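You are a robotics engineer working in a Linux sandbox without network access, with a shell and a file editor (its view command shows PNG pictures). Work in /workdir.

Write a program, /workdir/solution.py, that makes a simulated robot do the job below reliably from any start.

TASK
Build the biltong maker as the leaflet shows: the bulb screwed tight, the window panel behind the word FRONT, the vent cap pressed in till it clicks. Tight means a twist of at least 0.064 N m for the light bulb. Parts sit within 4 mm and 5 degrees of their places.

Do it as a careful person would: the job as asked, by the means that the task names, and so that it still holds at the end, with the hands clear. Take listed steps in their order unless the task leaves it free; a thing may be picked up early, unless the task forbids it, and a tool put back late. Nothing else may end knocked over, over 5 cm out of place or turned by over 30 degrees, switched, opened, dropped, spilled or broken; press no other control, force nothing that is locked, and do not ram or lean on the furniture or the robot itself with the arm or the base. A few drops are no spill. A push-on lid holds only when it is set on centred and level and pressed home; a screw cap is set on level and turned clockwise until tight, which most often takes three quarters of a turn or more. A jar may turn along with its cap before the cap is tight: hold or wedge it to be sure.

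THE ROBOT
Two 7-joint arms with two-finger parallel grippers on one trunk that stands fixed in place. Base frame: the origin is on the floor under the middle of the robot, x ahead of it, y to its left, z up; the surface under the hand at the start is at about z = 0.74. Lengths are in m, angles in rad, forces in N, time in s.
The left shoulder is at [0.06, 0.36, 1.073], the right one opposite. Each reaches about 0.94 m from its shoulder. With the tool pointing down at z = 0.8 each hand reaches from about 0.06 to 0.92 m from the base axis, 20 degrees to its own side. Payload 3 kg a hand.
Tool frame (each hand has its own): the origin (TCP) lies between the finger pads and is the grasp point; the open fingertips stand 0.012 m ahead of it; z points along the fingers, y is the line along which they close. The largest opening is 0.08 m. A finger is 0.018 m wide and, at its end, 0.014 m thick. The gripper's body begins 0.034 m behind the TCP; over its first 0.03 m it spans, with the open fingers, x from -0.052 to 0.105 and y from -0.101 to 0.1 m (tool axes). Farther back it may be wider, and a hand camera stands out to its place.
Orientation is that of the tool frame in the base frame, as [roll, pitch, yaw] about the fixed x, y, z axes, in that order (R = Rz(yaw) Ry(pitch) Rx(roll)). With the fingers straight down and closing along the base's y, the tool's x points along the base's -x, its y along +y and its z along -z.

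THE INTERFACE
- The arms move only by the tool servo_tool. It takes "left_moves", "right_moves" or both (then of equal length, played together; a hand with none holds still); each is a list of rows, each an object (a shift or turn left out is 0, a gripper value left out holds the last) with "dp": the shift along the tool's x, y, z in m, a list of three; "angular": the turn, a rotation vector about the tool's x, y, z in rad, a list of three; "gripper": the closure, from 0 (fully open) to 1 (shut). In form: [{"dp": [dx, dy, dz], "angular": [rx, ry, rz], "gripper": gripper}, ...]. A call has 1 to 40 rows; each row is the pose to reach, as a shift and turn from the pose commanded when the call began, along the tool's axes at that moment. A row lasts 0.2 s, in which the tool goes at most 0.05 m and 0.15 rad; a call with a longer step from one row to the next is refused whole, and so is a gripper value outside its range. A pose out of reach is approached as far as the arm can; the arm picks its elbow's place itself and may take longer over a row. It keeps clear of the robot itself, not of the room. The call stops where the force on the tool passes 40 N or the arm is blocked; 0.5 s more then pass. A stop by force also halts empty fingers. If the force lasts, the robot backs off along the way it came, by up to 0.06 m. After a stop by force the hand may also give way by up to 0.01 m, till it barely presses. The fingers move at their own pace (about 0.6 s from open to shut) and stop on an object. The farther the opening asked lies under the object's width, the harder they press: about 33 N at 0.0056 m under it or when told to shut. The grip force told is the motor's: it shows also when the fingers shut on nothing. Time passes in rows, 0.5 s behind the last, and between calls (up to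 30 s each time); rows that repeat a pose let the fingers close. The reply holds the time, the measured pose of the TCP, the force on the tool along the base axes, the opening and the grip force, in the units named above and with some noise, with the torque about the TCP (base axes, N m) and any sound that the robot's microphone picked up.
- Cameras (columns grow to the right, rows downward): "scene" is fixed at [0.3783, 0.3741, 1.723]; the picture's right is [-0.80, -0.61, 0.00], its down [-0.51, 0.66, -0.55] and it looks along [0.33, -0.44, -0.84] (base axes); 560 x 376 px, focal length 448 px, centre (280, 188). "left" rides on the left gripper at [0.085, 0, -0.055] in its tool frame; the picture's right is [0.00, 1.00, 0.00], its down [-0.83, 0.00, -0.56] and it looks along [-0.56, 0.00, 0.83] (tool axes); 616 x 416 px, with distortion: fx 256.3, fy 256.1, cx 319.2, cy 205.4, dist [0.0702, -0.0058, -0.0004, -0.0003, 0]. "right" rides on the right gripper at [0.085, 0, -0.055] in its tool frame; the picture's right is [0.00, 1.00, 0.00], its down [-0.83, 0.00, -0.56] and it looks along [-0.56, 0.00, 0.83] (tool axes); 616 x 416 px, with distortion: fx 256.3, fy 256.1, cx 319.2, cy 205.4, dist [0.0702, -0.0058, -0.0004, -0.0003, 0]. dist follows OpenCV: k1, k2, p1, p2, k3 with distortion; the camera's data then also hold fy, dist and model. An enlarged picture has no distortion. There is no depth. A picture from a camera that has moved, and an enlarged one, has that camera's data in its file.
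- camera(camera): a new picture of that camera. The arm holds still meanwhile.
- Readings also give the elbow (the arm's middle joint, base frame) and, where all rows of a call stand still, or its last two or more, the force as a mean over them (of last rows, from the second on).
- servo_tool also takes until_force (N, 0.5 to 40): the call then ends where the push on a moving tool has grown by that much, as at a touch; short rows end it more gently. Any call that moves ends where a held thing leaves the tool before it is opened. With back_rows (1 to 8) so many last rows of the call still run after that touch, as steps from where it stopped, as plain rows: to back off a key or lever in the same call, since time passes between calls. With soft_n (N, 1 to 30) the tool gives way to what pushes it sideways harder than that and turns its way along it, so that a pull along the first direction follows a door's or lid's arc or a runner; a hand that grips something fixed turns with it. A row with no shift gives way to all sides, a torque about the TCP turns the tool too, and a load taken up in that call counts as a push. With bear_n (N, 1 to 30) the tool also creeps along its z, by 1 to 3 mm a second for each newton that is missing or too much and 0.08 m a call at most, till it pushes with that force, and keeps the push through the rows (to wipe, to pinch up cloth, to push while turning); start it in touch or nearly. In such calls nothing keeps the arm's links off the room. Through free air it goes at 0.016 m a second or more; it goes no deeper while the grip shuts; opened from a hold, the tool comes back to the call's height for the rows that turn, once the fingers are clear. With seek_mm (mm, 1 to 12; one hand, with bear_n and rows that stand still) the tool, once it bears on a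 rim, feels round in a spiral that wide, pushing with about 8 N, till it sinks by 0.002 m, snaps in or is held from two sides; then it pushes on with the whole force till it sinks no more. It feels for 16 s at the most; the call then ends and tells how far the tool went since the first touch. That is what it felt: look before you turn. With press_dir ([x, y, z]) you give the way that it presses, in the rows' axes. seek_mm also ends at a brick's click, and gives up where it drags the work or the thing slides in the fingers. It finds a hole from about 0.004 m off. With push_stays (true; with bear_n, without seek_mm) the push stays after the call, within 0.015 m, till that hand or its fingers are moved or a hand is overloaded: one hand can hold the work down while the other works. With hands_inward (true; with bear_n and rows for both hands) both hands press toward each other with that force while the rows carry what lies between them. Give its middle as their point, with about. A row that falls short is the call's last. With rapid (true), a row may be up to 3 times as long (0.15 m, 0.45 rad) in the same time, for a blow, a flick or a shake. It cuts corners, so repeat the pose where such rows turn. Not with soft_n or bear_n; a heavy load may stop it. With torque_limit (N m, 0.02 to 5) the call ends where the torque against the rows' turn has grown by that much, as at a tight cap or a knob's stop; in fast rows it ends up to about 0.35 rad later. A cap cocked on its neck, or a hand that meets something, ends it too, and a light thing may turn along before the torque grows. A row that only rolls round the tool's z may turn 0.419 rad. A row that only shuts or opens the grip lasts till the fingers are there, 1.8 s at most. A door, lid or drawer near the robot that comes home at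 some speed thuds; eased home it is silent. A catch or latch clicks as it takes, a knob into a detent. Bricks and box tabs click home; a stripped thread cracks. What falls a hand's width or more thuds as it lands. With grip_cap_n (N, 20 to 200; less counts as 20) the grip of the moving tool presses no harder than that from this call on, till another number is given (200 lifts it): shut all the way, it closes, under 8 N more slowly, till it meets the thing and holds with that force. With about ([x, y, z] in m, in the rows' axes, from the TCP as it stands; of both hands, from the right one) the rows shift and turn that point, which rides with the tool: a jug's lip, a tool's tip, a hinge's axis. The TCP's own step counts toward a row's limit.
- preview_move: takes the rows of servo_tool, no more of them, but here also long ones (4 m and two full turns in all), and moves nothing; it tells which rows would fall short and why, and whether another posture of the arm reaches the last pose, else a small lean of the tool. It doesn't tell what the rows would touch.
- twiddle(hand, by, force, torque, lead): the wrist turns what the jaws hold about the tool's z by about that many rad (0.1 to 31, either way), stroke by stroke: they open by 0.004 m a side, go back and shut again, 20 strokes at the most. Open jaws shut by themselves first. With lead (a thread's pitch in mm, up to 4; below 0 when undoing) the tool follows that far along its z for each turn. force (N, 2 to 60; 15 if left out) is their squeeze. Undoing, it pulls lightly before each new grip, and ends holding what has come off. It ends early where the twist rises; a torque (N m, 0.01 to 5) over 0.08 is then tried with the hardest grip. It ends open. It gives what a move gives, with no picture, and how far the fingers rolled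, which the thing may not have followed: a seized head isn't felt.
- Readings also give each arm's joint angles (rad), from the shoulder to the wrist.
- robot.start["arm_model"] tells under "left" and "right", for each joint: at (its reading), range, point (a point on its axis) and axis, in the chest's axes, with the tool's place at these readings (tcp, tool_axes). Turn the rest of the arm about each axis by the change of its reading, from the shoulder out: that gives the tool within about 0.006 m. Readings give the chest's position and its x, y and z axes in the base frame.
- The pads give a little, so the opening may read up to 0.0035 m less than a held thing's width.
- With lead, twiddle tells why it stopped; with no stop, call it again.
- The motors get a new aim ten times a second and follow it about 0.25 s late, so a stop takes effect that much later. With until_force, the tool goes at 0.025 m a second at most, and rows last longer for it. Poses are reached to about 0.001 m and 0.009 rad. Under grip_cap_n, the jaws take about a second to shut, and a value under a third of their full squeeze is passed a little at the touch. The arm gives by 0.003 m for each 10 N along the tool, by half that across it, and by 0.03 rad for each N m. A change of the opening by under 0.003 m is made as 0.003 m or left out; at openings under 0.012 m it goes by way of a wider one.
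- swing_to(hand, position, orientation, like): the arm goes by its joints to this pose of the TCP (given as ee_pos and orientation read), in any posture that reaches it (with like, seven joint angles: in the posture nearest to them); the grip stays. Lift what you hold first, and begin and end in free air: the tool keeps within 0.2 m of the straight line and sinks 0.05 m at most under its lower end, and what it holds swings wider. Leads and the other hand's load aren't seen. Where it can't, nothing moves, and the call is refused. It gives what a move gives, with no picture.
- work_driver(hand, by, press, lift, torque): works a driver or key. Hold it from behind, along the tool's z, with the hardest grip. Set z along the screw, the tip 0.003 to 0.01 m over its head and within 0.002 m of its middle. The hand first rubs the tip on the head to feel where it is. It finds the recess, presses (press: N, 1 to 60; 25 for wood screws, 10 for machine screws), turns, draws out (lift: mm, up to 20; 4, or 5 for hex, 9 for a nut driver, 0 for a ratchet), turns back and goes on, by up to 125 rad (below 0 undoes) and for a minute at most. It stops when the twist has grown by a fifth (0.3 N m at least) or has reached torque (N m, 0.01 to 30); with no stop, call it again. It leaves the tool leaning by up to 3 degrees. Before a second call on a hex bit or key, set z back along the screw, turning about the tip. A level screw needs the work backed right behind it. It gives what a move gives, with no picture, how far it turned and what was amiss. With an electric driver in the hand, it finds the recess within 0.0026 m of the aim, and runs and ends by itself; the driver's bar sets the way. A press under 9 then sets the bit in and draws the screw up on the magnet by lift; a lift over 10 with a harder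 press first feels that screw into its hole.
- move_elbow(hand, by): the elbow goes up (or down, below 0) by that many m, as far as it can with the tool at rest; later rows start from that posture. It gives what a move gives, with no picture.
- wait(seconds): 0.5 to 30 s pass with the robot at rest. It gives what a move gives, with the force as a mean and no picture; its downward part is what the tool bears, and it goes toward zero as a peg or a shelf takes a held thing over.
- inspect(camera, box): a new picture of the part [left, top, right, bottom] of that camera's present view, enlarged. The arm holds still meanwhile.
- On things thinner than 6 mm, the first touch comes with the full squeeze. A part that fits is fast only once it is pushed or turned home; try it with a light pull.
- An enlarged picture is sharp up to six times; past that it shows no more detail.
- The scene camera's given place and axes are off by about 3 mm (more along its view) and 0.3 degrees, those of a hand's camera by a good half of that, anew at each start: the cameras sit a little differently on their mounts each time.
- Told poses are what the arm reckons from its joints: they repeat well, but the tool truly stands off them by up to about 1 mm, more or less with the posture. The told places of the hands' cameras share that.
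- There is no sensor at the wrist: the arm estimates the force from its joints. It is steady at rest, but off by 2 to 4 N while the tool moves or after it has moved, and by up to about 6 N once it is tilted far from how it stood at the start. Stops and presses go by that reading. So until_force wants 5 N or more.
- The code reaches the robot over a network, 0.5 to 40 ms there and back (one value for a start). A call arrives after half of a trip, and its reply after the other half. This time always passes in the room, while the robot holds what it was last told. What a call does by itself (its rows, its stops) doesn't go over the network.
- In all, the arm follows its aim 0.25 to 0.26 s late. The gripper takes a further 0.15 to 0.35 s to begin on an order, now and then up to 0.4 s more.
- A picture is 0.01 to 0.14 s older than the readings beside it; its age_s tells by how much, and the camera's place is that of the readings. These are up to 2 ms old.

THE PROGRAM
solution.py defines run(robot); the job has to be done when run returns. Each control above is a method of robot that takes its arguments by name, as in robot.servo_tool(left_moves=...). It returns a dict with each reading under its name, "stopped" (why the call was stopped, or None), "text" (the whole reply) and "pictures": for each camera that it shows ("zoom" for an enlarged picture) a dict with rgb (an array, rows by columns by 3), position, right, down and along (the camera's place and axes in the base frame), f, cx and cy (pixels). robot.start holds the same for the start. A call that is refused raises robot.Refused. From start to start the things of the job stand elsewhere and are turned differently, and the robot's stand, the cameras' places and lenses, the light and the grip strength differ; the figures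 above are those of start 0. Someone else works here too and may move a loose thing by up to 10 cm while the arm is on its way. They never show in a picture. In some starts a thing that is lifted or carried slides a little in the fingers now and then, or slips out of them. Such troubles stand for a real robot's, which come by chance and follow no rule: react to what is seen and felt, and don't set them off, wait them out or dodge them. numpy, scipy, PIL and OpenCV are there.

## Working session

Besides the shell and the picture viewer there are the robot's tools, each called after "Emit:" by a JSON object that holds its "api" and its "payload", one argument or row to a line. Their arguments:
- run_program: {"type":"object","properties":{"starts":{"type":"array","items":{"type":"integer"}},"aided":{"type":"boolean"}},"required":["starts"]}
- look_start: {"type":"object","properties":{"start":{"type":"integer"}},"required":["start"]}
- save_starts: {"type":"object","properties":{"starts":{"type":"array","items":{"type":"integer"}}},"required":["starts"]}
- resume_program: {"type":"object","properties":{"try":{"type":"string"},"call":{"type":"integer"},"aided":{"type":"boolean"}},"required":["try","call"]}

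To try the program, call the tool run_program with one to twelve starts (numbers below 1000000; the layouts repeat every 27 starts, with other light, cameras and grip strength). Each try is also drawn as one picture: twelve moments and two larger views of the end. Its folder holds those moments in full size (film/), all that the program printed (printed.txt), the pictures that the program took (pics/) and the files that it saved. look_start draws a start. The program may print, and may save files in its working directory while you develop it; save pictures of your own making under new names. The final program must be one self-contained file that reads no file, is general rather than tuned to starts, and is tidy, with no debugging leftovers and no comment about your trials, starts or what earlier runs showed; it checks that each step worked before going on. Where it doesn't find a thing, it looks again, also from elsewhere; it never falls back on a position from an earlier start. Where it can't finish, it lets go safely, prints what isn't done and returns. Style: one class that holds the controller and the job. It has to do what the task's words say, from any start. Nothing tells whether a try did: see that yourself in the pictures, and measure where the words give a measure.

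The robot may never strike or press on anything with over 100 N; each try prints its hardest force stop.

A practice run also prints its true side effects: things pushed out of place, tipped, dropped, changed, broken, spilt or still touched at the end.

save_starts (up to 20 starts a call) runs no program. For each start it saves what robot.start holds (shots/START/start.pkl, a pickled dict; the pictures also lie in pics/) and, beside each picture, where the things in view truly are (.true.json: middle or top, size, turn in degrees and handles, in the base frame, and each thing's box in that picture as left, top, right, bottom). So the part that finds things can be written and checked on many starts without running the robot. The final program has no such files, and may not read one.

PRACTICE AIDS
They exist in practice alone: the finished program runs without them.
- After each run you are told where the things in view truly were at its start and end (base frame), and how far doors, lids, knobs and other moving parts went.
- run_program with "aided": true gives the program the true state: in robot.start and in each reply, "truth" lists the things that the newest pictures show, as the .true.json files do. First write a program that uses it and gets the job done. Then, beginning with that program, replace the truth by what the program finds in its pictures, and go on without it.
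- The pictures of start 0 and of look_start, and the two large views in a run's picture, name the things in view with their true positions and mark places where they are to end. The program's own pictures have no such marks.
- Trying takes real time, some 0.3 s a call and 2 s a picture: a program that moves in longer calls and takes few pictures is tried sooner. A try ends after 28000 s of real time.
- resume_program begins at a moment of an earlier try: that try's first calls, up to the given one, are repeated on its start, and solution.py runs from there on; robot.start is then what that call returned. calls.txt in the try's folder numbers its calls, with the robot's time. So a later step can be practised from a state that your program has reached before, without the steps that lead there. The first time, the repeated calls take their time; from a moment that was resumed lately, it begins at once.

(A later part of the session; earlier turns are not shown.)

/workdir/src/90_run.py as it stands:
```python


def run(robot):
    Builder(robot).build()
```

```bash
cd /workdir && ls && wc -l src/*.py && cat build.sh && cat e10.py e12.py dbg.py
```

```text
__pycache__
build.sh
dbg.py
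devlib.py
e1.py
e10.py
e11.py
e12.py
e13.py
e2.py
e3.py
e4.py
e5.py
e6.py
e7.py
e8.py
e9.py
ed.py
geo.py
lg.sh
lib.py
mk.sh
off.py
pics
runs
sheet.py
shots
solution.py
src
start0
viz.py
w
  159 src/00_head.py
  185 src/10_shapes.py
  217 src/15_arm.py
   94 src/17_grips.py
  272 src/20_vision.py
  225 src/30_motion.py
  239 src/40_look.py
  185 src/50_handle.py
  221 src/60_job.py
   54 src/70_steps.py
    4 src/90_run.py
 1855 total
#!/bin/bash
# ./build.sh [experiment.py]  -> solution.py ; also lib.py (without run) for offline tests
cd /workdir
cat $(ls src/[0-8]*.py) > lib.py
if [ -n "$1" ]; then cat lib.py dbg.py "$1" > solution.py; else cat lib.py src/90_run.py > solution.py; fi
python3 -m py_compile solution.py
def run(robot):
    b=Builder(robot)
    try:
        for k,(name,step) in enumerate(b.steps()):
            step(); b.mark('s%d'%k)
        for h in HANDS: b.park(h)
        say('ALL DONE')
    except Exception: say('failed in',name); oops(); b.dump('fail.pkl')
RUN,K='028_start27',10
def run(robot):
    b=resume(robot,f'/workdir/runs/{RUN}/s{K}.pkl')
    try:
        for k,(name,step) in enumerate(b.steps()):
            if k>K: step(); b.mark('s%d'%k)
        for h in HANDS: b.park(h)
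        say('ALL DONE')
    except Exception: say('failed in',name); oops(); b.dump('fail.pkl')


# ---- development only ----
import pickle, os, time, traceback
import builtins, sys
_file = open('log.txt', 'w', buffering=1)
def print(*a, **k): builtins.print(*a, file=_file)
def say(*a): builtins.print(*a); print(*a)
def oops():
    print(traceback.format_exc()); builtins.print(traceback.format_exc().strip().split('\n')[-1])
np.set_printoptions(suppress=True, linewidth=200)
_log = {'n': 0, 'pics': 0}
def show(it):
    e = Rotation.from_matrix(it.pose[:3, :3]).as_euler('ZYX', degrees=True)
    return f"{it.kind} {np.round(it.pose[:3,3],4)} ypr {np.round(e,2)} q {it.quality:.2f}"
def mm(T):
    v = untwist(T); return f"{np.round(v[:3]*1e3,1)}mm {np.round(np.degrees(v[3:]),2)}deg"
def overlay(view, items, others):
    im = np.clip(np.exp(view.colour) - 8, 0, 255).astype('u1'); eye = view.camera[:3, 3]
    for k, it in enumerate(items):
        lines = apply(it.pose, lines_of(it, eye))
        if not len(lines): continue
        hid = hidden(eye, lines.mean(1), [*items, *others, *view.hands]) | (apply(inverse(view.camera), lines.mean(1))[:, 2] < 0.03)
        a = lines[:, 0] * .7 + lines[:, 1] * .3; b = lines[:, 0] * .3 + lines[:, 1] * .7
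        for p, q in zip(project(view, a)[~hid], project(view, b)[~hid]):
            f = lambda x: tuple(np.clip(np.round(x * 16), -1e6, 1e6).astype(int).tolist())
            cv2.line(im, f(p), f(q), [(255,0,0),(0,255,0),(255,0,255),(255,255,0),(0,255,255)][k % 5], 1, cv2.LINE_AA, 4)
    return im
def slim(it):
    return dict(kind=it.kind, pose=it.pose.copy(), pivot=getattr(it, 'pivot', None), boxes=it.shape.boxes if it.kind == 'obstacle' else None)
def fat(d):
    if d['kind'] == 'obstacle': return obstacle(d['pose'], *d['boxes'])
    it = thing(d['kind'], d['pose'].copy()); it.pivot = d['pivot'].copy(); return it
_Builder = Builder
class Builder(_Builder):
    def call(self, name, **a):
        r = super().call(name, **a); self.calls = getattr(self, 'calls', 0) + 1
        extra = [l for l in r['text'].split('\n') if l.strip() and not l.startswith(('t:', 'hardest', 'stops so', 'left_', 'right_', 'chest', 'left joints', 'right joints', 'stopped in'))]
        if name == 'swing_to': print(f'   [{self.calls}] swing {a["hand"]} sw {swivel_of(self.models[a["hand"]], self.joints(a["hand"])):.0f} dq {np.abs(self.joints(a["hand"]) - a["like"]).max():.2f}')
        if name != 'inspect' and (r['stopped'] or extra):
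            h = a.get('hand') or ('left' if 'left_moves' in a else 'right')
            print(f'   [{self.calls}] {name} {h}: STOP={str(r["stopped"])[:75]} F={r[h+"_contact_force"]} w={r[h+"_width"]}', extra)
        for t in r.get('truth', []): self.__dict__.setdefault('truth', {})[t['name'] + (str(np.round(t['centre'], 2)) if 0 else '') + str(sum(u['name'] == t['name'] for u in r['truth'][:r['truth'].index(t)]))] = t
        return r
    def look(self, hand, points=None):
        v = super().look(hand, points); _log['pics'] += 1; v.n = _log['pics']; return v
    def go(self, hand, goal, things):
        t = time.process_time(); super().go(hand, goal, things)
        print(f'  [{self.calls}] t={self.now["t"]:.0f} go {hand} {np.round(tool_angles(hand, goal), 2)} elbow y {self.now[hand+"_elbow"][1]:.2f} sw {57*linkage(self.models[hand], np.array(self.now[hand + "_joint angles"]))[2][3,2]:.0f} cpu {time.process_time()-t:.1f}')
    def route(self, hand, goal, things):
        r = super().route(hand, goal, things)
        if r[1] > 0: print('   route lack', hand, round(r[1], 4), np.round(tool_angles(hand, self.pose(hand)), 2), '->', np.round(tool_angles(hand, goal), 2))
        return r
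    def refit(self, views, *loose, **k):
        _log['n'] += 1; n = _log['n']; items = [i for i, _ in loose]; before = [i.pose.copy() for i in items]
        os.makedirs('fits', exist_ok=True)
        pickle.dump(dict(views=[{**{a: b for a, b in vars(v).items() if a not in ('colour', 'free', 'hands')}, 'hands': [slim(h) for h in v.hands]} for v in views],
                         loose=[(slim(i), s) for i, s in loose], fixed=[slim(o) for o in self.others(*items)], mounts=dict(self.mounts)), open(f'fits/{n:03d}.pkl', 'wb'))
        ok = super().refit(views, *loose, **k)
        for i, b in zip(items, before): print(f'  [{self.calls}] fit{n} {show(i)} moved {mm(inverse(b) @ i.pose)}')
        ims = [overlay(v, items, self.others(*items)) for v in views[-3:]]; h = min(i.shape[0] for i in ims)
        cv2.imwrite(f'fits/{n:03d}.jpg', np.hstack([i[:h] for i in ims])[..., ::-1], [1, 88])
        return ok
    def dump(self, name='state.pkl'):
        pickle.dump(dict(things=[{**slim(t), 'extra': {k: v for k, v in vars(t).items() if k not in ('shape', 'pose', 'pivot', 'kind')}} for t in self.things], room=[slim(t) for t in self.room], mounts=self.mounts,
                         start={k: v for k, v in self.now.items() if k != 'pictures'}, calls=self.calls, views=getattr(self,'views',[]) if name=='s0.pkl' else [], lenses=self.lenses,
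                         held={h: next((k for k, t in enumerate(self.things) if t is i), None) for h, i in self.held.items()}), open(name, 'wb'))
    def load(self, name):
        d = pickle.load(open(name, 'rb')); self.things = [fat(t) for t in d['things']]; self.room = [fat(t) for t in d['room']]; self.mounts = d['mounts']
        for t, e in zip(self.things, d['things']): vars(t).update(e['extra'])
        self.base = self.all_of('base')[0]; self.calls = d['calls']; self.views = d.get('views', [])
        self.held = {h: None if k is None else self.things[k] for h, k in d.get('held', dict.fromkeys(HANDS)).items()}
    def plan(self, item, way, things):
        t = time.process_time(); p = super().plan(item, way, things)
        g = lambda G: np.round(np.r_[G[:3, 3] * 1e3, tool_angles('right', G)[3:]]).astype(int).tolist()
        print(f'PLAN {item.kind} cost {p.cost:.2f} {p.giver} {g(p.first)}' + (f' -> {p.hand} {g(p.grip)}' if p.hand != p.giver else ''), 'spin', round(heading(p.spin)), f'cpu {time.process_time()-t:.1f}')
        return p
    def insert(self, hand, poses):
        r = super().insert(hand, poses); print(f'  [{self.calls}] insert -> {r}', mm(inverse(poses[-1]) @ self.held[hand].pose)); return r
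    def true(self, *names):
        for k, t in getattr(self, 'truth', {}).items():
            if any(k.startswith(n) for n in names): print('    TRUE', t['name'], t['centre'], 'yaw', t['yaw'], 'tilt', t['tilt'])
    def mark(self, name):
        self.dump(name + '.pkl'); print(f'==== {name} call {self.calls} t={self.now["t"]:.0f}')
def resume(robot, path):
    d = pickle.load(open(path, 'rb')); first = pickle.load(open('/workdir/shots/0/start.pkl', 'rb'))
    class R:
        start = {**d['start'], **robot.start, 'pictures': d.get('lenses', first['pictures'])}
        def __getattr__(s, k): return getattr(robot, k)
    b = Builder(R()); b.load(path); return b
```

```bash
cd /workdir && cat src/00_head.py src/10_shapes.py src/15_arm.py src/17_grips.py
```

```text
"""Builds the biltong maker: bulb, drip pan, four panels, three rods, lid and vent cap.

Parts are found by matching their shapes to pictures from the hand cameras. While one hand
holds a part over its place, the other looks at both, and the offset seen is taken out.
Lengths are in metres and angles in degrees unless a name says otherwise.
"""
from functools import partial
from itertools import product
from types import SimpleNamespace

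import cv2
import numpy as np
from scipy.spatial.transform import Rotation

HANDS = ("left", "right")
OTHER = {"left": "right", "right": "left"}
SIDE = {"left": 1, "right": -1}

# The robot.
UPPER_ARM, FOREARM, WRIST_OFFSET, WRIST_TO_TCP = 0.3266, 0.3928, 0.088, 0.207
FOREARM_BEND = np.arctan2(0.0825, 0.384)
ROLL_INWARD, ROLL_OUTWARD = 209.0, 119.0
OPEN, FINGERTIP = 0.08, 0.012
DOWN = np.diag([-1.0, 1.0, -1.0, 1.0])
CAMERA = np.array([[0, -0.8285, -0.56, 0.085], [1, 0, 0, 0], [0, -0.56, 0.8285, -0.055], [0, 0, 0, 1]])
MOUNT_ERROR = np.r_[0.0015, 0.0015, 0.0025, np.radians([0.2, 0.2, 0.2])]
VIEW_ERROR = np.r_[0.0006, 0.0006, 0.0006, np.radians([0.06, 0.06, 0.06])]
PARK = {"left": (0.52, 0.33, 1.22), "right": (0.52, -0.45, 1.2)}
STATIONS = ({"left": (0.6, 0.27), "right": (0.6, -0.4)}, {"right": (0.62, -0.1)})
MORE_STATIONS = ({"right": (0.52, -0.3), "left": (0.55, 0.08)},)
NEAREST = 0.45
WORKSPACE = ((0.42, 1.0), (-0.7, 0.5))
EASY_REACH = 0.755
BASE_PLAY = 0.041
STANDOFF, RETREAT = 0.07, 0.06
HANDOVER, FORBIDDEN = 0.6, 100.0

# How far a pose may be off, as a shift and a turn, and the least quality of a fit that counts.
ROUGHLY = (0.005, 0.005, 0.0007, 0.05, 0.05, 2.0)
NEARLY = (0.002, 0.002, 0.0007, 0.05, 0.05, 0.7)
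STANDING = (0.003, 0.001, 0.0007, 1.5, 0.1, 0.2)
LEANING = (0.0004, 0.0004, 0.0004, 1.2, 0.02, 0.05)
HELD = (0.0013, 0.001, 0.0013, 0.6, 0.8, 0.6)
SLID = (0.006, 0.0015, 0.006, 1.5, 4.0, 1.5)
SET_DOWN = (0.002, 0.002, 0.003, 2.0, 2.0, 0.7)
FOUND = 0.25
SEATED_SHIFT, SEATED_TURN = 0.004, 4.0
ATTEMPTS = 5

# The kit.
PARTS = {"bulb": 1, "pan": 1, "back": 1, "window": 1, "gauze": 2, "rod": 3, "lid": 1, "cap": 1}
PANELS = ("back", "window", "gauze")
TABLE = 0.74
BASE_TOP, GROOVE_FLOOR, UPRIGHT_TOP, PEG_TOP, SOCKET_TOP = 0.036, 0.012, 0.118, 0.128, 0.058
GROOVE_X, GROOVE_Y = 0.06775, 0.10775
PANEL_HEIGHT, PANEL_HALF, WIDE_HALF, GAUZE_HALF = 0.235, 0.0045, 0.1115, 0.062
LEDGE_OUT, NOTCH_FLOOR, TOOTH_TOP, NOTCH_PITCH = 0.0155, 0.213, 0.223, 0.035
SLOT_PITCH, SLOT_FLOOR = 0.052, 0.008
ROD_RADIUS, ROD_HALF, ROD_ON_REST = 0.006, 0.1015, 0.02
LID_RIM, LID_TOP, COLLAR_TOP, COLLAR_RADIUS = 0.009, 0.018, 0.036, 0.027
LID_INNER = np.array([0.073, 0.113])
CAP_SPIGOT, CAP_TOP, CAP_RADIUS = 0.010, 0.024, 0.026
BULB_CENTRE, BULB_RADIUS = 0.0495, 0.0225
PAN_TOP = 0.018
BOX_TOP = GROOVE_FLOOR + PANEL_HEIGHT


def shift(x=0.0, y=0.0, z=0.0):
    pose = np.eye(4)
    pose[:3, 3] = x, y, z
    return pose


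def turn(axis, degrees):
    pose = np.eye(4)
    pose[:3, :3] = Rotation.from_euler(axis, degrees, degrees=True).as_matrix()
    return pose


def about(point, motion):
    """The motion, made about the given point instead of the origin."""
    return shift(*point) @ motion @ shift(*-np.asarray(point))


def twist(vector):
    """The pose of six numbers: a shift and a rotation vector in radians."""
    pose = shift(*vector[:3])
    pose[:3, :3] = Rotation.from_rotvec(vector[3:]).as_matrix()
    return pose


def untwist(pose):
    return np.r_[pose[:3, 3], Rotation.from_matrix(pose[:3, :3]).as_rotvec()]


def inverse(pose):
    return np.linalg.inv(pose)


def apply(pose, points):
    return np.asarray(points, float) @ pose[:3, :3].T + pose[:3, 3]


def unit(vectors):
    return vectors / np.maximum(np.linalg.norm(vectors, axis=-1, keepdims=True), 1e-12)


def dot(a, b):
    return np.sum(a * b, axis=-1)


def wrap(degrees, period=360.0):
    return (degrees + period / 2) % period - period / 2


def heading(pose):
    return np.degrees(np.arctan2(pose[1, 0], pose[0, 0]))


def tool(position, yaw=0.0, tilt=0.0, roll=0.0):
    """A tool pose: fingers down, then tilted toward the heading yaw, the camera trailing."""
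    return shift(*position) @ turn("z", yaw) @ turn("x", roll) @ turn("y", -tilt) @ DOWN


def sight_line(azimuth, elevation):
    """The direction in which one looks down at something from this elevation."""
    yaw, dip = np.radians(azimuth), np.radians(elevation)
    return np.stack([np.cos(yaw) * np.cos(dip), np.sin(yaw) * np.cos(dip), -np.sin(dip)], -1)


def box(x, y, z):
    """A box as its lowest and highest corner; a single number stands for a range about zero."""
    return np.array([(-a, a) if np.isscalar(a) else sorted(a) for a in (x, y, z)], float).T


def box_edges(corners):
    low, high = corners
    edges = []
    for axis in range(3):
        for pick in product((low, high), repeat=2):
            ends = np.array([low, high])
            for other, corner in zip(((axis + 1) % 3, (axis + 2) % 3), pick):
                ends[:, other] = corner[other]
            if high[axis] > low[axis] and not any(np.array_equal(ends, e) for e in edges):
                edges.append(ends)
    return edges


def box_skin(corners, step):
    """Points on the surface of a box, about step apart."""
    axes = [np.linspace(a, b, int(np.ceil((b - a) / step)) + 1) for a, b in corners.T]
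    grid = np.stack(np.meshgrid(*axes), -1).reshape(-1, 3)
    return grid[((grid == corners[0]) | (grid == corners[1])).any(1)]


def disc_boxes(radius, z):
    """Boxes that fill most of an upright cylinder."""
    return [box(radius * np.cos(a), radius * np.sin(a), z) for a in np.radians([20, 45, 70])]



def outline(x, y, z):
    return box_edges(box(x, y, (z, z)))


def circle(radius, z, count=24):
    angles = np.linspace(0, 2 * np.pi, count, endpoint=False)
    return np.c_[radius * np.cos(angles), radius * np.sin(angles), np.full(count, z)]


def ring(radius, z, count=24):
    """A circle as tangents, each touching it in its middle."""
    corners = circle(radius / np.cos(np.pi / count), z, count)
    return list(np.stack([corners, np.roll(corners, 1, 0)], 1))


def dots(x, y, z, step=0.025):
    """Points that cover a level rectangle or line."""
    return box_skin(box(x, y, (z, z)), step)


def border(x, y, z, step=0.025):
    return np.unique(np.vstack([box_skin(edge, step) for edge in outline(x, y, z)]), axis=0)


def pieces(edges, longest=0.022):
    """The edges, cut into short pieces."""
    cut = []
    for start, end in edges:
        stops = np.linspace(start, end, int(np.ceil(np.linalg.norm(end - start) / longest)) + 1)
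        cut += zip(stops[:-1], stops[1:])
    return np.array(cut).reshape(-1, 2, 3)


def shape(boxes, edges=(), marks=(), tubes=(), balls=(), period=180):
    """What is known of a kind of thing, about the middle of its foot.

    boxes fill it; edges, tubes (two ends and a radius) and balls give the lines that a picture
    of it shows; marks are sets of points with the colour that they show from above; period is
    the turn about the vertical after which it looks the same.
    """
    skin = np.vstack([box_skin(corners, 0.03) for corners in boxes])
    return SimpleNamespace(boxes=np.array(boxes), skin=skin, pieces=pieces(edges), marks=marks,
                           tubes=tubes, balls=balls, period=period)


def base_shape():
    body, gap = box(0.085, 0.125, (0, BASE_TOP)), (GROOVE_FLOOR, BASE_TOP)
    boxes = [box(0.085, 0.125, (0, GROOVE_FLOOR)), box(0.0625, 0.1025, gap),
             *disc_boxes(0.016, (BASE_TOP, SOCKET_TOP))]
    edges = (box_edges(body) + outline(0.073, 0.113, BASE_TOP) + outline(0.0625, 0.1025, BASE_TOP)
             + ring(0.0155, SOCKET_TOP, 12))
    for side in (1, -1):
        across = (side * 0.0603, side * 0.0721)
        upright = box(0.059, across, (BASE_TOP, UPRIGHT_TOP))
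        boxes += [upright, box((side * 0.073, side * 0.085), 0.125, gap),
                  box(0.073, (side * 0.113, side * 0.125), gap)]
        boxes += [box((end * 0.051, end * 0.059), across, (UPRIGHT_TOP, PEG_TOP))
                  for end in (1, -1)]
        edges += box_edges(upright)
    marks = [("wood", border(0.079, 0.119, BASE_TOP)), ("dark", border(GROOVE_X, GROOVE_Y, 0.034)),
             ("white", circle(0.012, SOCKET_TOP, 8)), ("wood", circle(0.035, BASE_TOP, 8)),
             ("table", border(0.1, 0.14, 0))]
    return shape(boxes, edges, marks)


def wide_shape():
    body = box(WIDE_HALF, PANEL_HALF, (0, PANEL_HEIGHT))
    return shape([body], box_edges(body))


def gauze_shape():
    body = box(GAUZE_HALF, PANEL_HALF, (0, PANEL_HEIGHT))
    ledge = box(0.052, (PANEL_HALF, LEDGE_OUT), (0.203, NOTCH_FLOOR))
    teeth = [box((side * near, side * far), (PANEL_HALF, LEDGE_OUT), (NOTCH_FLOOR, TOOTH_TOP))
             for side in (1, -1) for near, far in ((0.007, 0.028), (0.042, 0.052))]
    edges = box_edges(body) + [e for e in box_edges(ledge) if e[0, 2] < NOTCH_FLOOR]
    edges += [e for tooth in teeth for e in box_edges(tooth) if e[1, 2] > NOTCH_FLOOR]
    return shape([body, ledge, *teeth], edges, period=360)


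def holder_shape():
    slots = SLOT_PITCH * (np.arange(4) - 1.5)
    walls = np.r_[-0.1, np.c_[slots - 0.00525, slots + 0.00525].ravel(), 0.1].reshape(-1, 2)
    boxes = [box(0.113, wall, (0, BASE_TOP)) for wall in walls]
    boxes += [box((end * 0.113, end * 0.123), 0.1, (0, BASE_TOP)) for end in (1, -1)]
    edges = box_edges(box(0.123, 0.1, (0, BASE_TOP)))
    for slot in slots:
        edges += outline(0.113, (slot - 0.00525, slot + 0.00525), BASE_TOP)
    tops = np.vstack([dots(0.05, (slot, slot), SLOT_FLOOR + PANEL_HEIGHT) for slot in slots])
    marks = [("solid", border(0.113, 0.09, BASE_TOP)), ("solid", tops),
             ("table", border(0.138, 0.115, 0))]
    return shape(boxes, edges, marks)


def lid_shape():
    body = box(0.085, 0.125, (0, LID_TOP))
    edges = (box_edges(body) + ring(COLLAR_RADIUS - 0.0005, COLLAR_TOP, 16)
             + ring(0.0234, COLLAR_TOP, 16))
    marks = [("wood", border(0.075, 0.115, LID_TOP)), ("wood", border(0.045, 0.06, LID_TOP)),
             ("plain", circle(0.025, COLLAR_TOP, 12)), ("table", border(0.097, 0.137, 0))]
    return shape([body, *disc_boxes(COLLAR_RADIUS, (LID_TOP, COLLAR_TOP))], edges, marks)


def pan_shape():
    edges = [edge * np.where(edge[0] != edge[1], 0.88, 1)
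             for edge in outline(0.0495, 0.0995, PAN_TOP) + outline(0.0493, 0.0993, 0.001)]
    marks = [("plain", dots(0.03, 0.08, 0.01)), ("plain", border(0.043, 0.092, PAN_TOP)),
             ("table", border(0.06, 0.11, 0.01))]
    return shape([box(0.05, 0.1, (0, PAN_TOP))], edges, marks)


def bulb_shape():
    boxes = [*disc_boxes(0.016, (0.034, 0.065)), box(0.005, 0.005, (0, 0.034))]
    marks = [("white", circle(0.008, BULB_CENTRE, 4)), ("white", circle(0.017, BULB_CENTRE, 8)),
             ("tinted", circle(0.032, BULB_CENTRE, 12))]
    return shape(boxes, marks=marks, balls=[((0, 0, BULB_CENTRE), BULB_RADIUS)],
                 tubes=[((0, 0, 0.002), (0, 0, 0.018), 0.007)], period=0)


def cap_shape():
    boxes = [*disc_boxes(CAP_RADIUS, (CAP_SPIGOT, CAP_TOP)), *disc_boxes(0.021, (0, CAP_SPIGOT))]
    edges = ring(CAP_RADIUS - 0.0005, CAP_TOP - 0.0005, 20) + ring(CAP_RADIUS, CAP_SPIGOT, 20)
    marks = [("grey", circle(0.01, CAP_TOP, 4)), ("grey", circle(0.021, CAP_TOP, 10)),
             ("tinted", circle(0.035, CAP_SPIGOT, 12))]
    return shape(boxes, edges, marks, period=0,
                 tubes=[((0, 0, CAP_SPIGOT), (0, 0, CAP_TOP - 0.002), CAP_RADIUS)])


def rod_shape():
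    """Unlike the other shapes, a rod is given about its centre."""
    ends = [edge[:, [0, 2, 1]] for side in (1, -1) for edge in ring(0.0055, side * ROD_HALF, 10)]
    beside = np.array(list(product((-0.014, 0.014), (-0.094, -0.086, 0.086, 0.094), [0])))
    tips = np.array([(0, y, 0) for y in (-0.096, -0.086, 0.086, 0.096)])
    marks = [("wood", dots((0, 0), 0.08, 0, 0.015)), ("wood", tips), ("table", beside),
             ("table", np.array([(0, 0.11, 0), (0, -0.11, 0)]))]
    return shape([box(0.0045, ROD_HALF, 0.0045)], ends, marks,
                 tubes=[((0, -ROD_HALF, 0), (0, ROD_HALF, 0), ROD_RADIUS)])


def rest_shape():
    boxes, edges = [box(0.04, 0.064, (0, 0.003))], outline(0.04, 0.064, 0.003)
    for side in (1, -1):
        across = (side * 0.064, side * 0.076)
        boxes.append(box(0.048, across, (0, 0.014)))
        edges += box_edges(box(0.048, across, (0, 0.018)))
    marks = [("wood", dots(0.034, 0.068, 0.006, 0.017)), ("table", dots((0.05, 0.05), 0.05, 0)),
             ("table", dots((-0.05, -0.05), 0.05, 0)), ("table", border(0.06, 0.088, 0))]
    return shape(boxes, edges, marks)


def hand_boxes(width):
    """The hand in its tool frame, with the fingers this far apart: five boxes, then the fingers'."""
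    boxes = [box(0.018, 0.102, (-0.105, -0.034)), box((-0.052, -0.03), 0.016, (-0.081, -0.045)),
             box((0.076, 0.108), 0.013, (-0.082, -0.05)), box((0.03, 0.076), 0.005, (-0.098, -0.068)),
             box(0.04, 0.04, (-0.2, -0.105))]
    for side in (1, -1):
        inner = side * width / 2
        boxes += [box(0.009, (inner, inner + side * 0.014), (-0.006, 0.012)),
                  box(0.009, (inner + side * 0.006, inner + side * 0.017), (-0.011, -0.006)),
                  box(0.0095, (inner + side * 0.01, inner + side * 0.02), (-0.016, -0.011)),
                  box(0.0105, (inner + side * 0.014, inner + side * 0.025), (-0.034, -0.016))]
    return np.array(boxes)


SHAPES = {
    "base": base_shape(), "holder": holder_shape(), "lid": lid_shape(), "pan": pan_shape(),
    "bulb": bulb_shape(), "cap": cap_shape(), "rod": rod_shape(), "rest": rest_shape(),
    "back": wide_shape(), "window": wide_shape(), "gauze": gauze_shape(),
}


def skin_of(*items):
    return np.vstack([apply(item.pose, item.shape.skin) for item in items])


def thing(kind, pose):
    """A thing on the table.

    While it is held, pivot is the tool's pose in the thing's frame and home is where it was taken
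    from. Once it is built in, seat is its proper pose in the base's frame.
    """
    return SimpleNamespace(kind=kind, shape=SHAPES[kind], pose=pose, pivot=np.eye(4), quality=0.0,
                           home=pose, seat=None)


def tool_angles(hand, pose):
    """A tool pose as position, yaw, roll and tilt, the yaw wound as this hand's wrist allows."""
    yaw, roll, pitch = Rotation.from_matrix((pose @ DOWN)[:3, :3]).as_euler("ZXY", degrees=True)
    middle = -60 * SIDE[hand]
    return np.r_[pose[:3, 3], middle + wrap(yaw - middle), roll, -pitch]


def tool_poses(values):
    poses = np.tile(np.eye(4), (len(values), 1, 1))
    poses[:, :3, :3] = Rotation.from_euler("ZXY", values[:, 3:] * (1, 1, -1), degrees=True).as_matrix()
    poses[:, :3, 3] = values[:, :3]
    return poses @ DOWN


def leg_length(start, end):
    """The length of a leg between two sets of tool angles, a turn of 2 degrees counting as 1 cm."""
    return max(np.linalg.norm(end[:3] - start[:3]), np.abs(end[3:] - start[3:]).sum() / 200)


def path_through(stops, step, ease=False):
    """Tool poses along straight legs, a step apart at most; with ease, each leg starts and ends slowly."""
    values = []
    for start, end in zip(stops[:-1], stops[1:]):
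        steps = leg_length(start, end) / step
        share = np.linspace(0, 1, int(np.ceil(steps)) + 1)[1:]
        if ease:
            speed = np.minimum(1, np.arange(1, np.ceil(steps) + 3) / 3)
            speed = np.minimum(speed, speed[::-1])
            share = np.cumsum(speed) / speed.sum()
        values += list(start + share[:, None] * (end - start))
    return tool_poses(np.array(values or stops[-1:]))


def ways_between(start, end):
    """Ways to try between two sets of tool angles: plain ones by their length, then detours."""
    ways = [[start, end]]
    for height, inward in product(np.arange(0.85, 1.33, 0.04), (1.2, 0.7, 0.62, 0.54, 0.47)):
        rise = [np.r_[stop[:2], max(stop[2], height), stop[3:]] for stop in (start, end)]
        near = [np.r_[min(stop[0], inward), stop[1:]] for stop in rise]
        ways += [[start, near[0], end], [start, near[1], end], [start, *near, end],
                 [start, rise[0], *near, rise[1], end],
                 [start, rise[0], np.r_[near[0][:3], end[3:]], rise[1], end],
                 [start, rise[0], np.r_[near[1][:3], start[3:]], rise[1], end]]
    distinct = {}
    for way in ways:
        way = [way[0], *(b for a, b in zip(way, way[1:]) if leg_length(a, b) > 1e-6)]
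        distinct[np.round(way, 3).tobytes()] = way
    random, detours = np.random.default_rng(0), []
    for _ in range(300):
        shares = np.sort(random.random((2, 6)), axis=0)
        swerves = random.normal(size=(2, 6)) * (0.05, 0.07, 0.06, 15, 0, 10) + (0, 0, 0.03, 0, 0, 0)
        detours.append([start, *(start + shares * (end - start) + swerves), end])

    def length(way):
        return sum(map(leg_length, way, way[1:])) + 0.04 * len(way)

    return sorted(distinct.values(), key=length) + sorted(detours, key=length)


def angle_between(a, b):
    return np.degrees(np.arccos(np.clip(dot(a, b), -1, 1)))


def frames(origins, x_axes, z_axes):
    poses = np.tile(np.eye(4), (len(origins), 1, 1))
    x_axes = unit(x_axes - dot(x_axes, z_axes)[:, None] * z_axes)
    poses[:, :3] = np.stack([x_axes, np.cross(z_axes, x_axes), z_axes, origins], -1)
    return poses


def arm_links(hand, shoulder, poses):
    """For each tool pose, with the elbow up: the arm's reach to spare, and where its links are.

    The room left in the wrist joints counts as reach too, at two millimetres a degree.
    """
    pointing = poses[:, :3, 2]
    knuckle = poses[:, :3, 3] - WRIST_TO_TCP * pointing
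    wrist, forearm = knuckle, unit(knuckle - shoulder - (0, 0, UPPER_ARM))
    for _ in range(4):
        outward = knuckle - wrist + FOREARM * forearm
        outward = unit(outward - dot(outward, pointing)[:, None] * pointing)
        wrist = knuckle - WRIST_OFFSET * outward
        span = np.linalg.norm(wrist - shoulder, axis=1)
        along = unit(wrist - shoulder)
        up = unit((0, 0, 1) - along[:, 2:] * along)
        lift = np.arccos(np.clip((UPPER_ARM ** 2 + span ** 2 - FOREARM ** 2) / (2 * UPPER_ARM * span), -1, 1))
        elbow = shoulder + UPPER_ARM * (np.cos(lift)[:, None] * along + np.sin(lift)[:, None] * up)
        slope = -FOREARM_BEND - np.arcsin(UPPER_ARM * np.sin(lift) / FOREARM)
        forearm = np.cos(slope)[:, None] * along + np.sin(slope)[:, None] * up
    bend = np.degrees(np.arctan2(dot(forearm, outward), dot(forearm, pointing)))
    swivel = angle_between(np.cross(outward, pointing), np.cross(up, along))
    roll = np.degrees(np.arctan2(dot(outward, poses[:, :3, 1]), -dot(outward, poses[:, :3, 0])))
    roll = wrap(roll * SIDE[hand] - (ROLL_INWARD - ROLL_OUTWARD) / 2)
    room = np.minimum.reduce([bend + 9, 170 - bend, 110 - swivel,
                              (ROLL_INWARD + ROLL_OUTWARD) / 2 - 8 - np.abs(roll)])
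    spare = np.minimum.reduce([UPPER_ARM + FOREARM - span, span - 0.28, room / 500])
    return spare, link_boxes(hand, elbow, wrist, knuckle, up, pointing)


def link_boxes(hand, elbow, wrist, knuckle, up, pointing):
    """The wrist and the forearm, each as its poses and its boxes; both bulge to the inner side."""
    bulge = np.array([-0.06, 0.125]) * SIDE[hand]
    wrist_boxes = [box((-0.1, 0.05), 0.06, (-0.085, 0.055)), box((-0.145, -0.035), bulge, 0.055)]
    arm_boxes = [box(0.06, bulge, (-FOREARM, 0)), box(0.06, 0.115, (-FOREARM - 0.06, 0.07 - FOREARM))]
    return [(frames(knuckle, knuckle - wrist, pointing), np.array(wrist_boxes)),
            (frames(wrist, up, unit(wrist - elbow)), np.array(arm_boxes))]


def linkage(model, angles):
    """At these joint angles: the tool's pose, a point on each joint's axis, and those axes."""
    pose, points, axes = model["chest"], [], []
    for point, axis, angle in zip(model["point"], model["axis"], angles - model["at"]):
        points.append(apply(pose, point))
        axes.append(pose[:3, :3] @ axis)
        pose = pose @ about(point, twist(np.r_[0, 0, 0, np.multiply(axis, angle)]))
    tip = shift(*model["tcp"])
    tip[:3, :3] = np.transpose(model["tool_axes"])
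    return pose @ tip, np.array(points), np.array(axes)


def swivel_of(model, angles):
    """By how many degrees the elbow's axis is off level."""
    return np.degrees(np.arcsin(linkage(model, angles)[2][3, 2]))


def joint_rates(pose, points, axes):
    return np.vstack([np.cross(axes, pose[:3, 3] - points).T, axes.T])


def joints_for(model, angles, goal):
    """The joint angles for a nearby tool pose: the arm turns its joints as little as may be."""
    for _ in range(8):
        pose, points, axes = linkage(model, angles)
        rates = joint_rates(pose, points, axes)
        miss = np.r_[goal[:3, 3] - pose[:3, 3], untwist(goal @ inverse(pose))[3:]]
        if np.abs(miss).max() < 0.001:
            break
        for _ in range(2):
            step = rates.T @ np.linalg.solve(rates @ rates.T + 1e-4 * np.eye(6), miss)
            allowed = np.clip(angles + step, *np.transpose(model["range"]))
            rates[:, allowed != angles + step] = 0
        angles = allowed
    return angles


def joints_round(model, angles, third):
    """Joint angles, a small step apart, that swing the elbow round till the third joint has this angle.

    The tool stays where it is. With that joint at zero, the elbow is on top.
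    """
    goal, postures = linkage(model, angles)[0], [angles]
    low, high = np.transpose(model["range"])
    way = np.sign(third - angles[2])
    while len(postures) < 80 and way * (third - angles[2]) > 0.02:
        idle = np.linalg.svd(joint_rates(*linkage(model, angles)))[2][-1]
        step = 0.05 * way * idle * np.sign(idle[2])
        if abs(idle[2]) < 0.1 or (np.where(step > 0, high - angles, angles - low) < 3 * np.abs(step)).any():
            break
        angles = joints_for(model, angles + step, goal)
        postures.append(angles)
    return postures


def joints_along(model, angles, poses):
    """The joint angles as the tool moves on from the first pose, and by how much it falls short."""
    postures, miss = [angles], 0
    for goal in poses[1:] @ inverse(poses[0]) @ linkage(model, angles)[0]:
        postures.append(joints_for(model, postures[-1], goal))
        error = untwist(inverse(goal) @ linkage(model, postures[-1])[0])
        miss = max(miss, np.linalg.norm(error * (1, 1, 1, 0.2, 0.2, 0.2)))
    return postures, miss


def links_at(hand, model, postures):
    places = []
    for angles in postures:
        pose, points, axes = linkage(model, angles)
        knuckle, up = apply(pose, (0, 0, -WRIST_TO_TCP)), np.cross(points[5] - points[3], axes[3])
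        places.append((points[3], points[5], knuckle, up, pose[:3, 2]))
    return link_boxes(hand, *np.swapaxes(places, 0, 1))


def separation(poses, boxes, item):
    """How far boxes, carried by each of the poses, keep from a thing; negative when they overlap."""
    relative = inverse(item.pose) @ poses
    own = relative[:, :3, :3].transpose(0, 2, 1)
    fixed = np.broadcast_to(np.eye(3), own.shape)
    crossed = np.cross(own[:, :, None], fixed[:, None]).reshape(-1, 9, 3)
    crossed[np.linalg.norm(crossed, axis=-1) < 1e-4] = (0, 0, 1)
    axes = np.concatenate([fixed, own, unit(crossed)], 1).transpose(0, 2, 1)
    turned = own @ axes
    theirs = item.shape.boxes
    apart = ((boxes.mean(1) @ turned + relative[:, None, :3, 3] @ axes)[:, :, None]
             - (theirs.mean(1) @ axes)[:, None])
    sizes = ((np.ptp(boxes, axis=1) @ np.abs(turned))[:, :, None]
             + (np.ptp(theirs, axis=1) @ np.abs(axes))[:, None]) / 2
    return (np.abs(apart) - sizes).max(-1).min((1, 2))


def clearance(poses, boxes, things):
    """How far boxes, carried by each of the poses, keep from all the things, up to 5 cm."""
    gaps = np.full(len(poses), 0.05)
    corners = boxes.reshape(-1, 3)
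    middles = poses[:, :3] @ np.r_[(corners.min(0) + corners.max(0)) / 2, 1]
    for item in things:
        local, theirs = apply(inverse(item.pose), middles), item.shape.boxes.reshape(-1, 3)
        away = np.linalg.norm(local - np.clip(local, theirs.min(0), theirs.max(0)), axis=1)
        near = away < np.linalg.norm(np.ptp(corners, axis=0)) / 2 + gaps
        if near.any():
            gaps[near] = np.minimum(gaps[near], separation(poses[near], boxes, item))
    return gaps


def obstacle(pose, *boxes):
    return SimpleNamespace(kind="obstacle", pose=pose, shape=SimpleNamespace(boxes=np.array(boxes)))


def handling(grips, width, spins, force=100, play=0.012):
    """How a kind of part is handled.

    grips are tool poses in the part's frame, each with a cost; the camera may be on either side.
    width is the part's width between the pads, and play how much wider the fingers open for it.
    spins are the motions after which the part fits its seat as before.
    """
    poses = [pose @ turn("z", side) for pose, _ in grips for side in (0, 180)]
    costs = [cost + extra for _, cost in grips for extra in (0, 0.02)]
    return SimpleNamespace(grips=np.array(poses), costs=np.array(costs), width=width,
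                           opening=width + play, spins=np.array(spins), force=force)


def turns(axis, step):
    return [turn(axis, angle) for angle in range(0, 360, step)]


def wide_handling():
    grips = [(end @ tool((-offset, 0, PANEL_HEIGHT - depth), tilt=tilt), 4 * offset + 40 * (0.016 - depth))
             for end, offset, depth, tilt
             in product(turns("z", 180), (0.001, 0.05, 0.095), (0.01, 0.016), (0, 15, 30, 45))]
    return handling(grips, 2 * PANEL_HALF, turns("z", 180))


def gauze_handling():
    """A gauze panel is held over one of the teeth on its ledge."""
    middle = shift(y=(LEDGE_OUT - PANEL_HALF) / 2)
    grips = [(middle @ end @ tool((-offset, 0, height), tilt=tilt),
              4 * abs(offset) + 20 * (height - 0.214) + tilt / 500)
             for end, offset, height, tilt
             in product(turns("z", 180), (-0.0175, 0.0175, 0.045), (0.214, 0.219), (0, 8, 15, 30, 38, 45))]
    return handling(grips, LEDGE_OUT + PANEL_HALF, [np.eye(4)])


def round_handling(height, radius, tilts, spins, **options):
    grips = [(tool((0, 0, height + tilt * 0.0001), yaw, tilt), tilt / 60)
             for yaw, tilt in product(range(0, 360, 30), tilts)]
    return handling(grips, 2 * radius, spins, **options)


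def pan_handling():
    grips = [(side @ tool((-0.0495, along, PAN_TOP), yaw=90), 10 * abs(along))
             for side, along in product(turns("z", 180), (0, 0.03, -0.03))]
    return handling(grips, 0.003, turns("z", 180), play=0.018)


def rod_handling():
    """A rod is round, so the hand may lean to either side of it, and differently in its seat."""
    grips = [(end @ turn("y", roll) @ tool((0, -offset, rise), 90, tilt),
              6 * offset + tilt / 100 + abs(roll) / 100 + 30 * (rise - 0.004))
             for end, roll, (offset, tilt), rise
             in product(turns("z", 180), (0, 10, -10), ((0, 0), (0.03, 0), (0.06, 0), (0.09, 0), (0, 25), (0.09, 25)),
                        (0.004, 0.008))]
    spins = [turn("y", roll) @ end for roll in (0, 10, -10, 20, -20) for end in turns("z", 180)]
    return handling(grips, 2 * ROD_RADIUS, spins, play=0.006)


def base_handling():
    grips = [(tool((0, side * 0.0662, UPRIGHT_TOP - 0.012), tilt=tilt), tilt / 100)
             for side, tilt in product((1, -1), (0, 20))]
    return handling(grips, 0.012, [np.eye(4)])


HANDLING = {
    "bulb": round_handling(BULB_CENTRE + 0.008, BULB_RADIUS, [0], turns("z", 30), force=20),
    "cap": round_handling(CAP_SPIGOT + 0.013, CAP_RADIUS, (0, 15, 30), turns("z", 30), play=0.02),
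    "lid": round_handling(LID_TOP + 0.0135, COLLAR_RADIUS, (0, 12, 24), turns("z", 180), play=0.02),
    "back": wide_handling(), "window": wide_handling(), "gauze": gauze_handling(),
    "pan": pan_handling(), "rod": rod_handling(), "base": base_handling(),
}
MEETINGS = [shift(0.54, 0, 0.85) @ turn("z", yaw) for yaw in (-110, -70, 70, 110)]


def lifting(item):
    """The poses by which a part leaves its place: a panel goes up and along its slot."""
    if item.kind not in PANELS:
        return np.array([shift(z=0.05) @ item.pose])
    back = -0.07 * np.sign(item.pose[0, 0])
    return item.pose @ np.array([shift(z=0.04), shift(back, 0, PANEL_HEIGHT + 0.015)])


def edge_first(seat, edge, tilt, depth, back, snug):
    """The poses that take a part into a seat of this depth, leading with the given point.

    Tilted, and set back from the wall, the part dips that point into the seat. It then goes snug
    up to the wall, which leaves all the play to its other end, and is levelled.
    """
    toward, up = unit(np.multiply(edge, (1, 1, 0))), np.array([0, 0, 1])
    dipped = about(edge, twist(np.r_[0, 0, 0, np.radians(tilt) * np.cross(up, toward)]))
    stops = [(-back, depth + 0.004), (-back, depth - 0.005), (snug, depth - 0.005)]
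    poses = [seat @ shift(*(along * toward + height * up)) for along, height in stops]
    return [*(pose @ dipped for pose in poses), poses[-1]]
```

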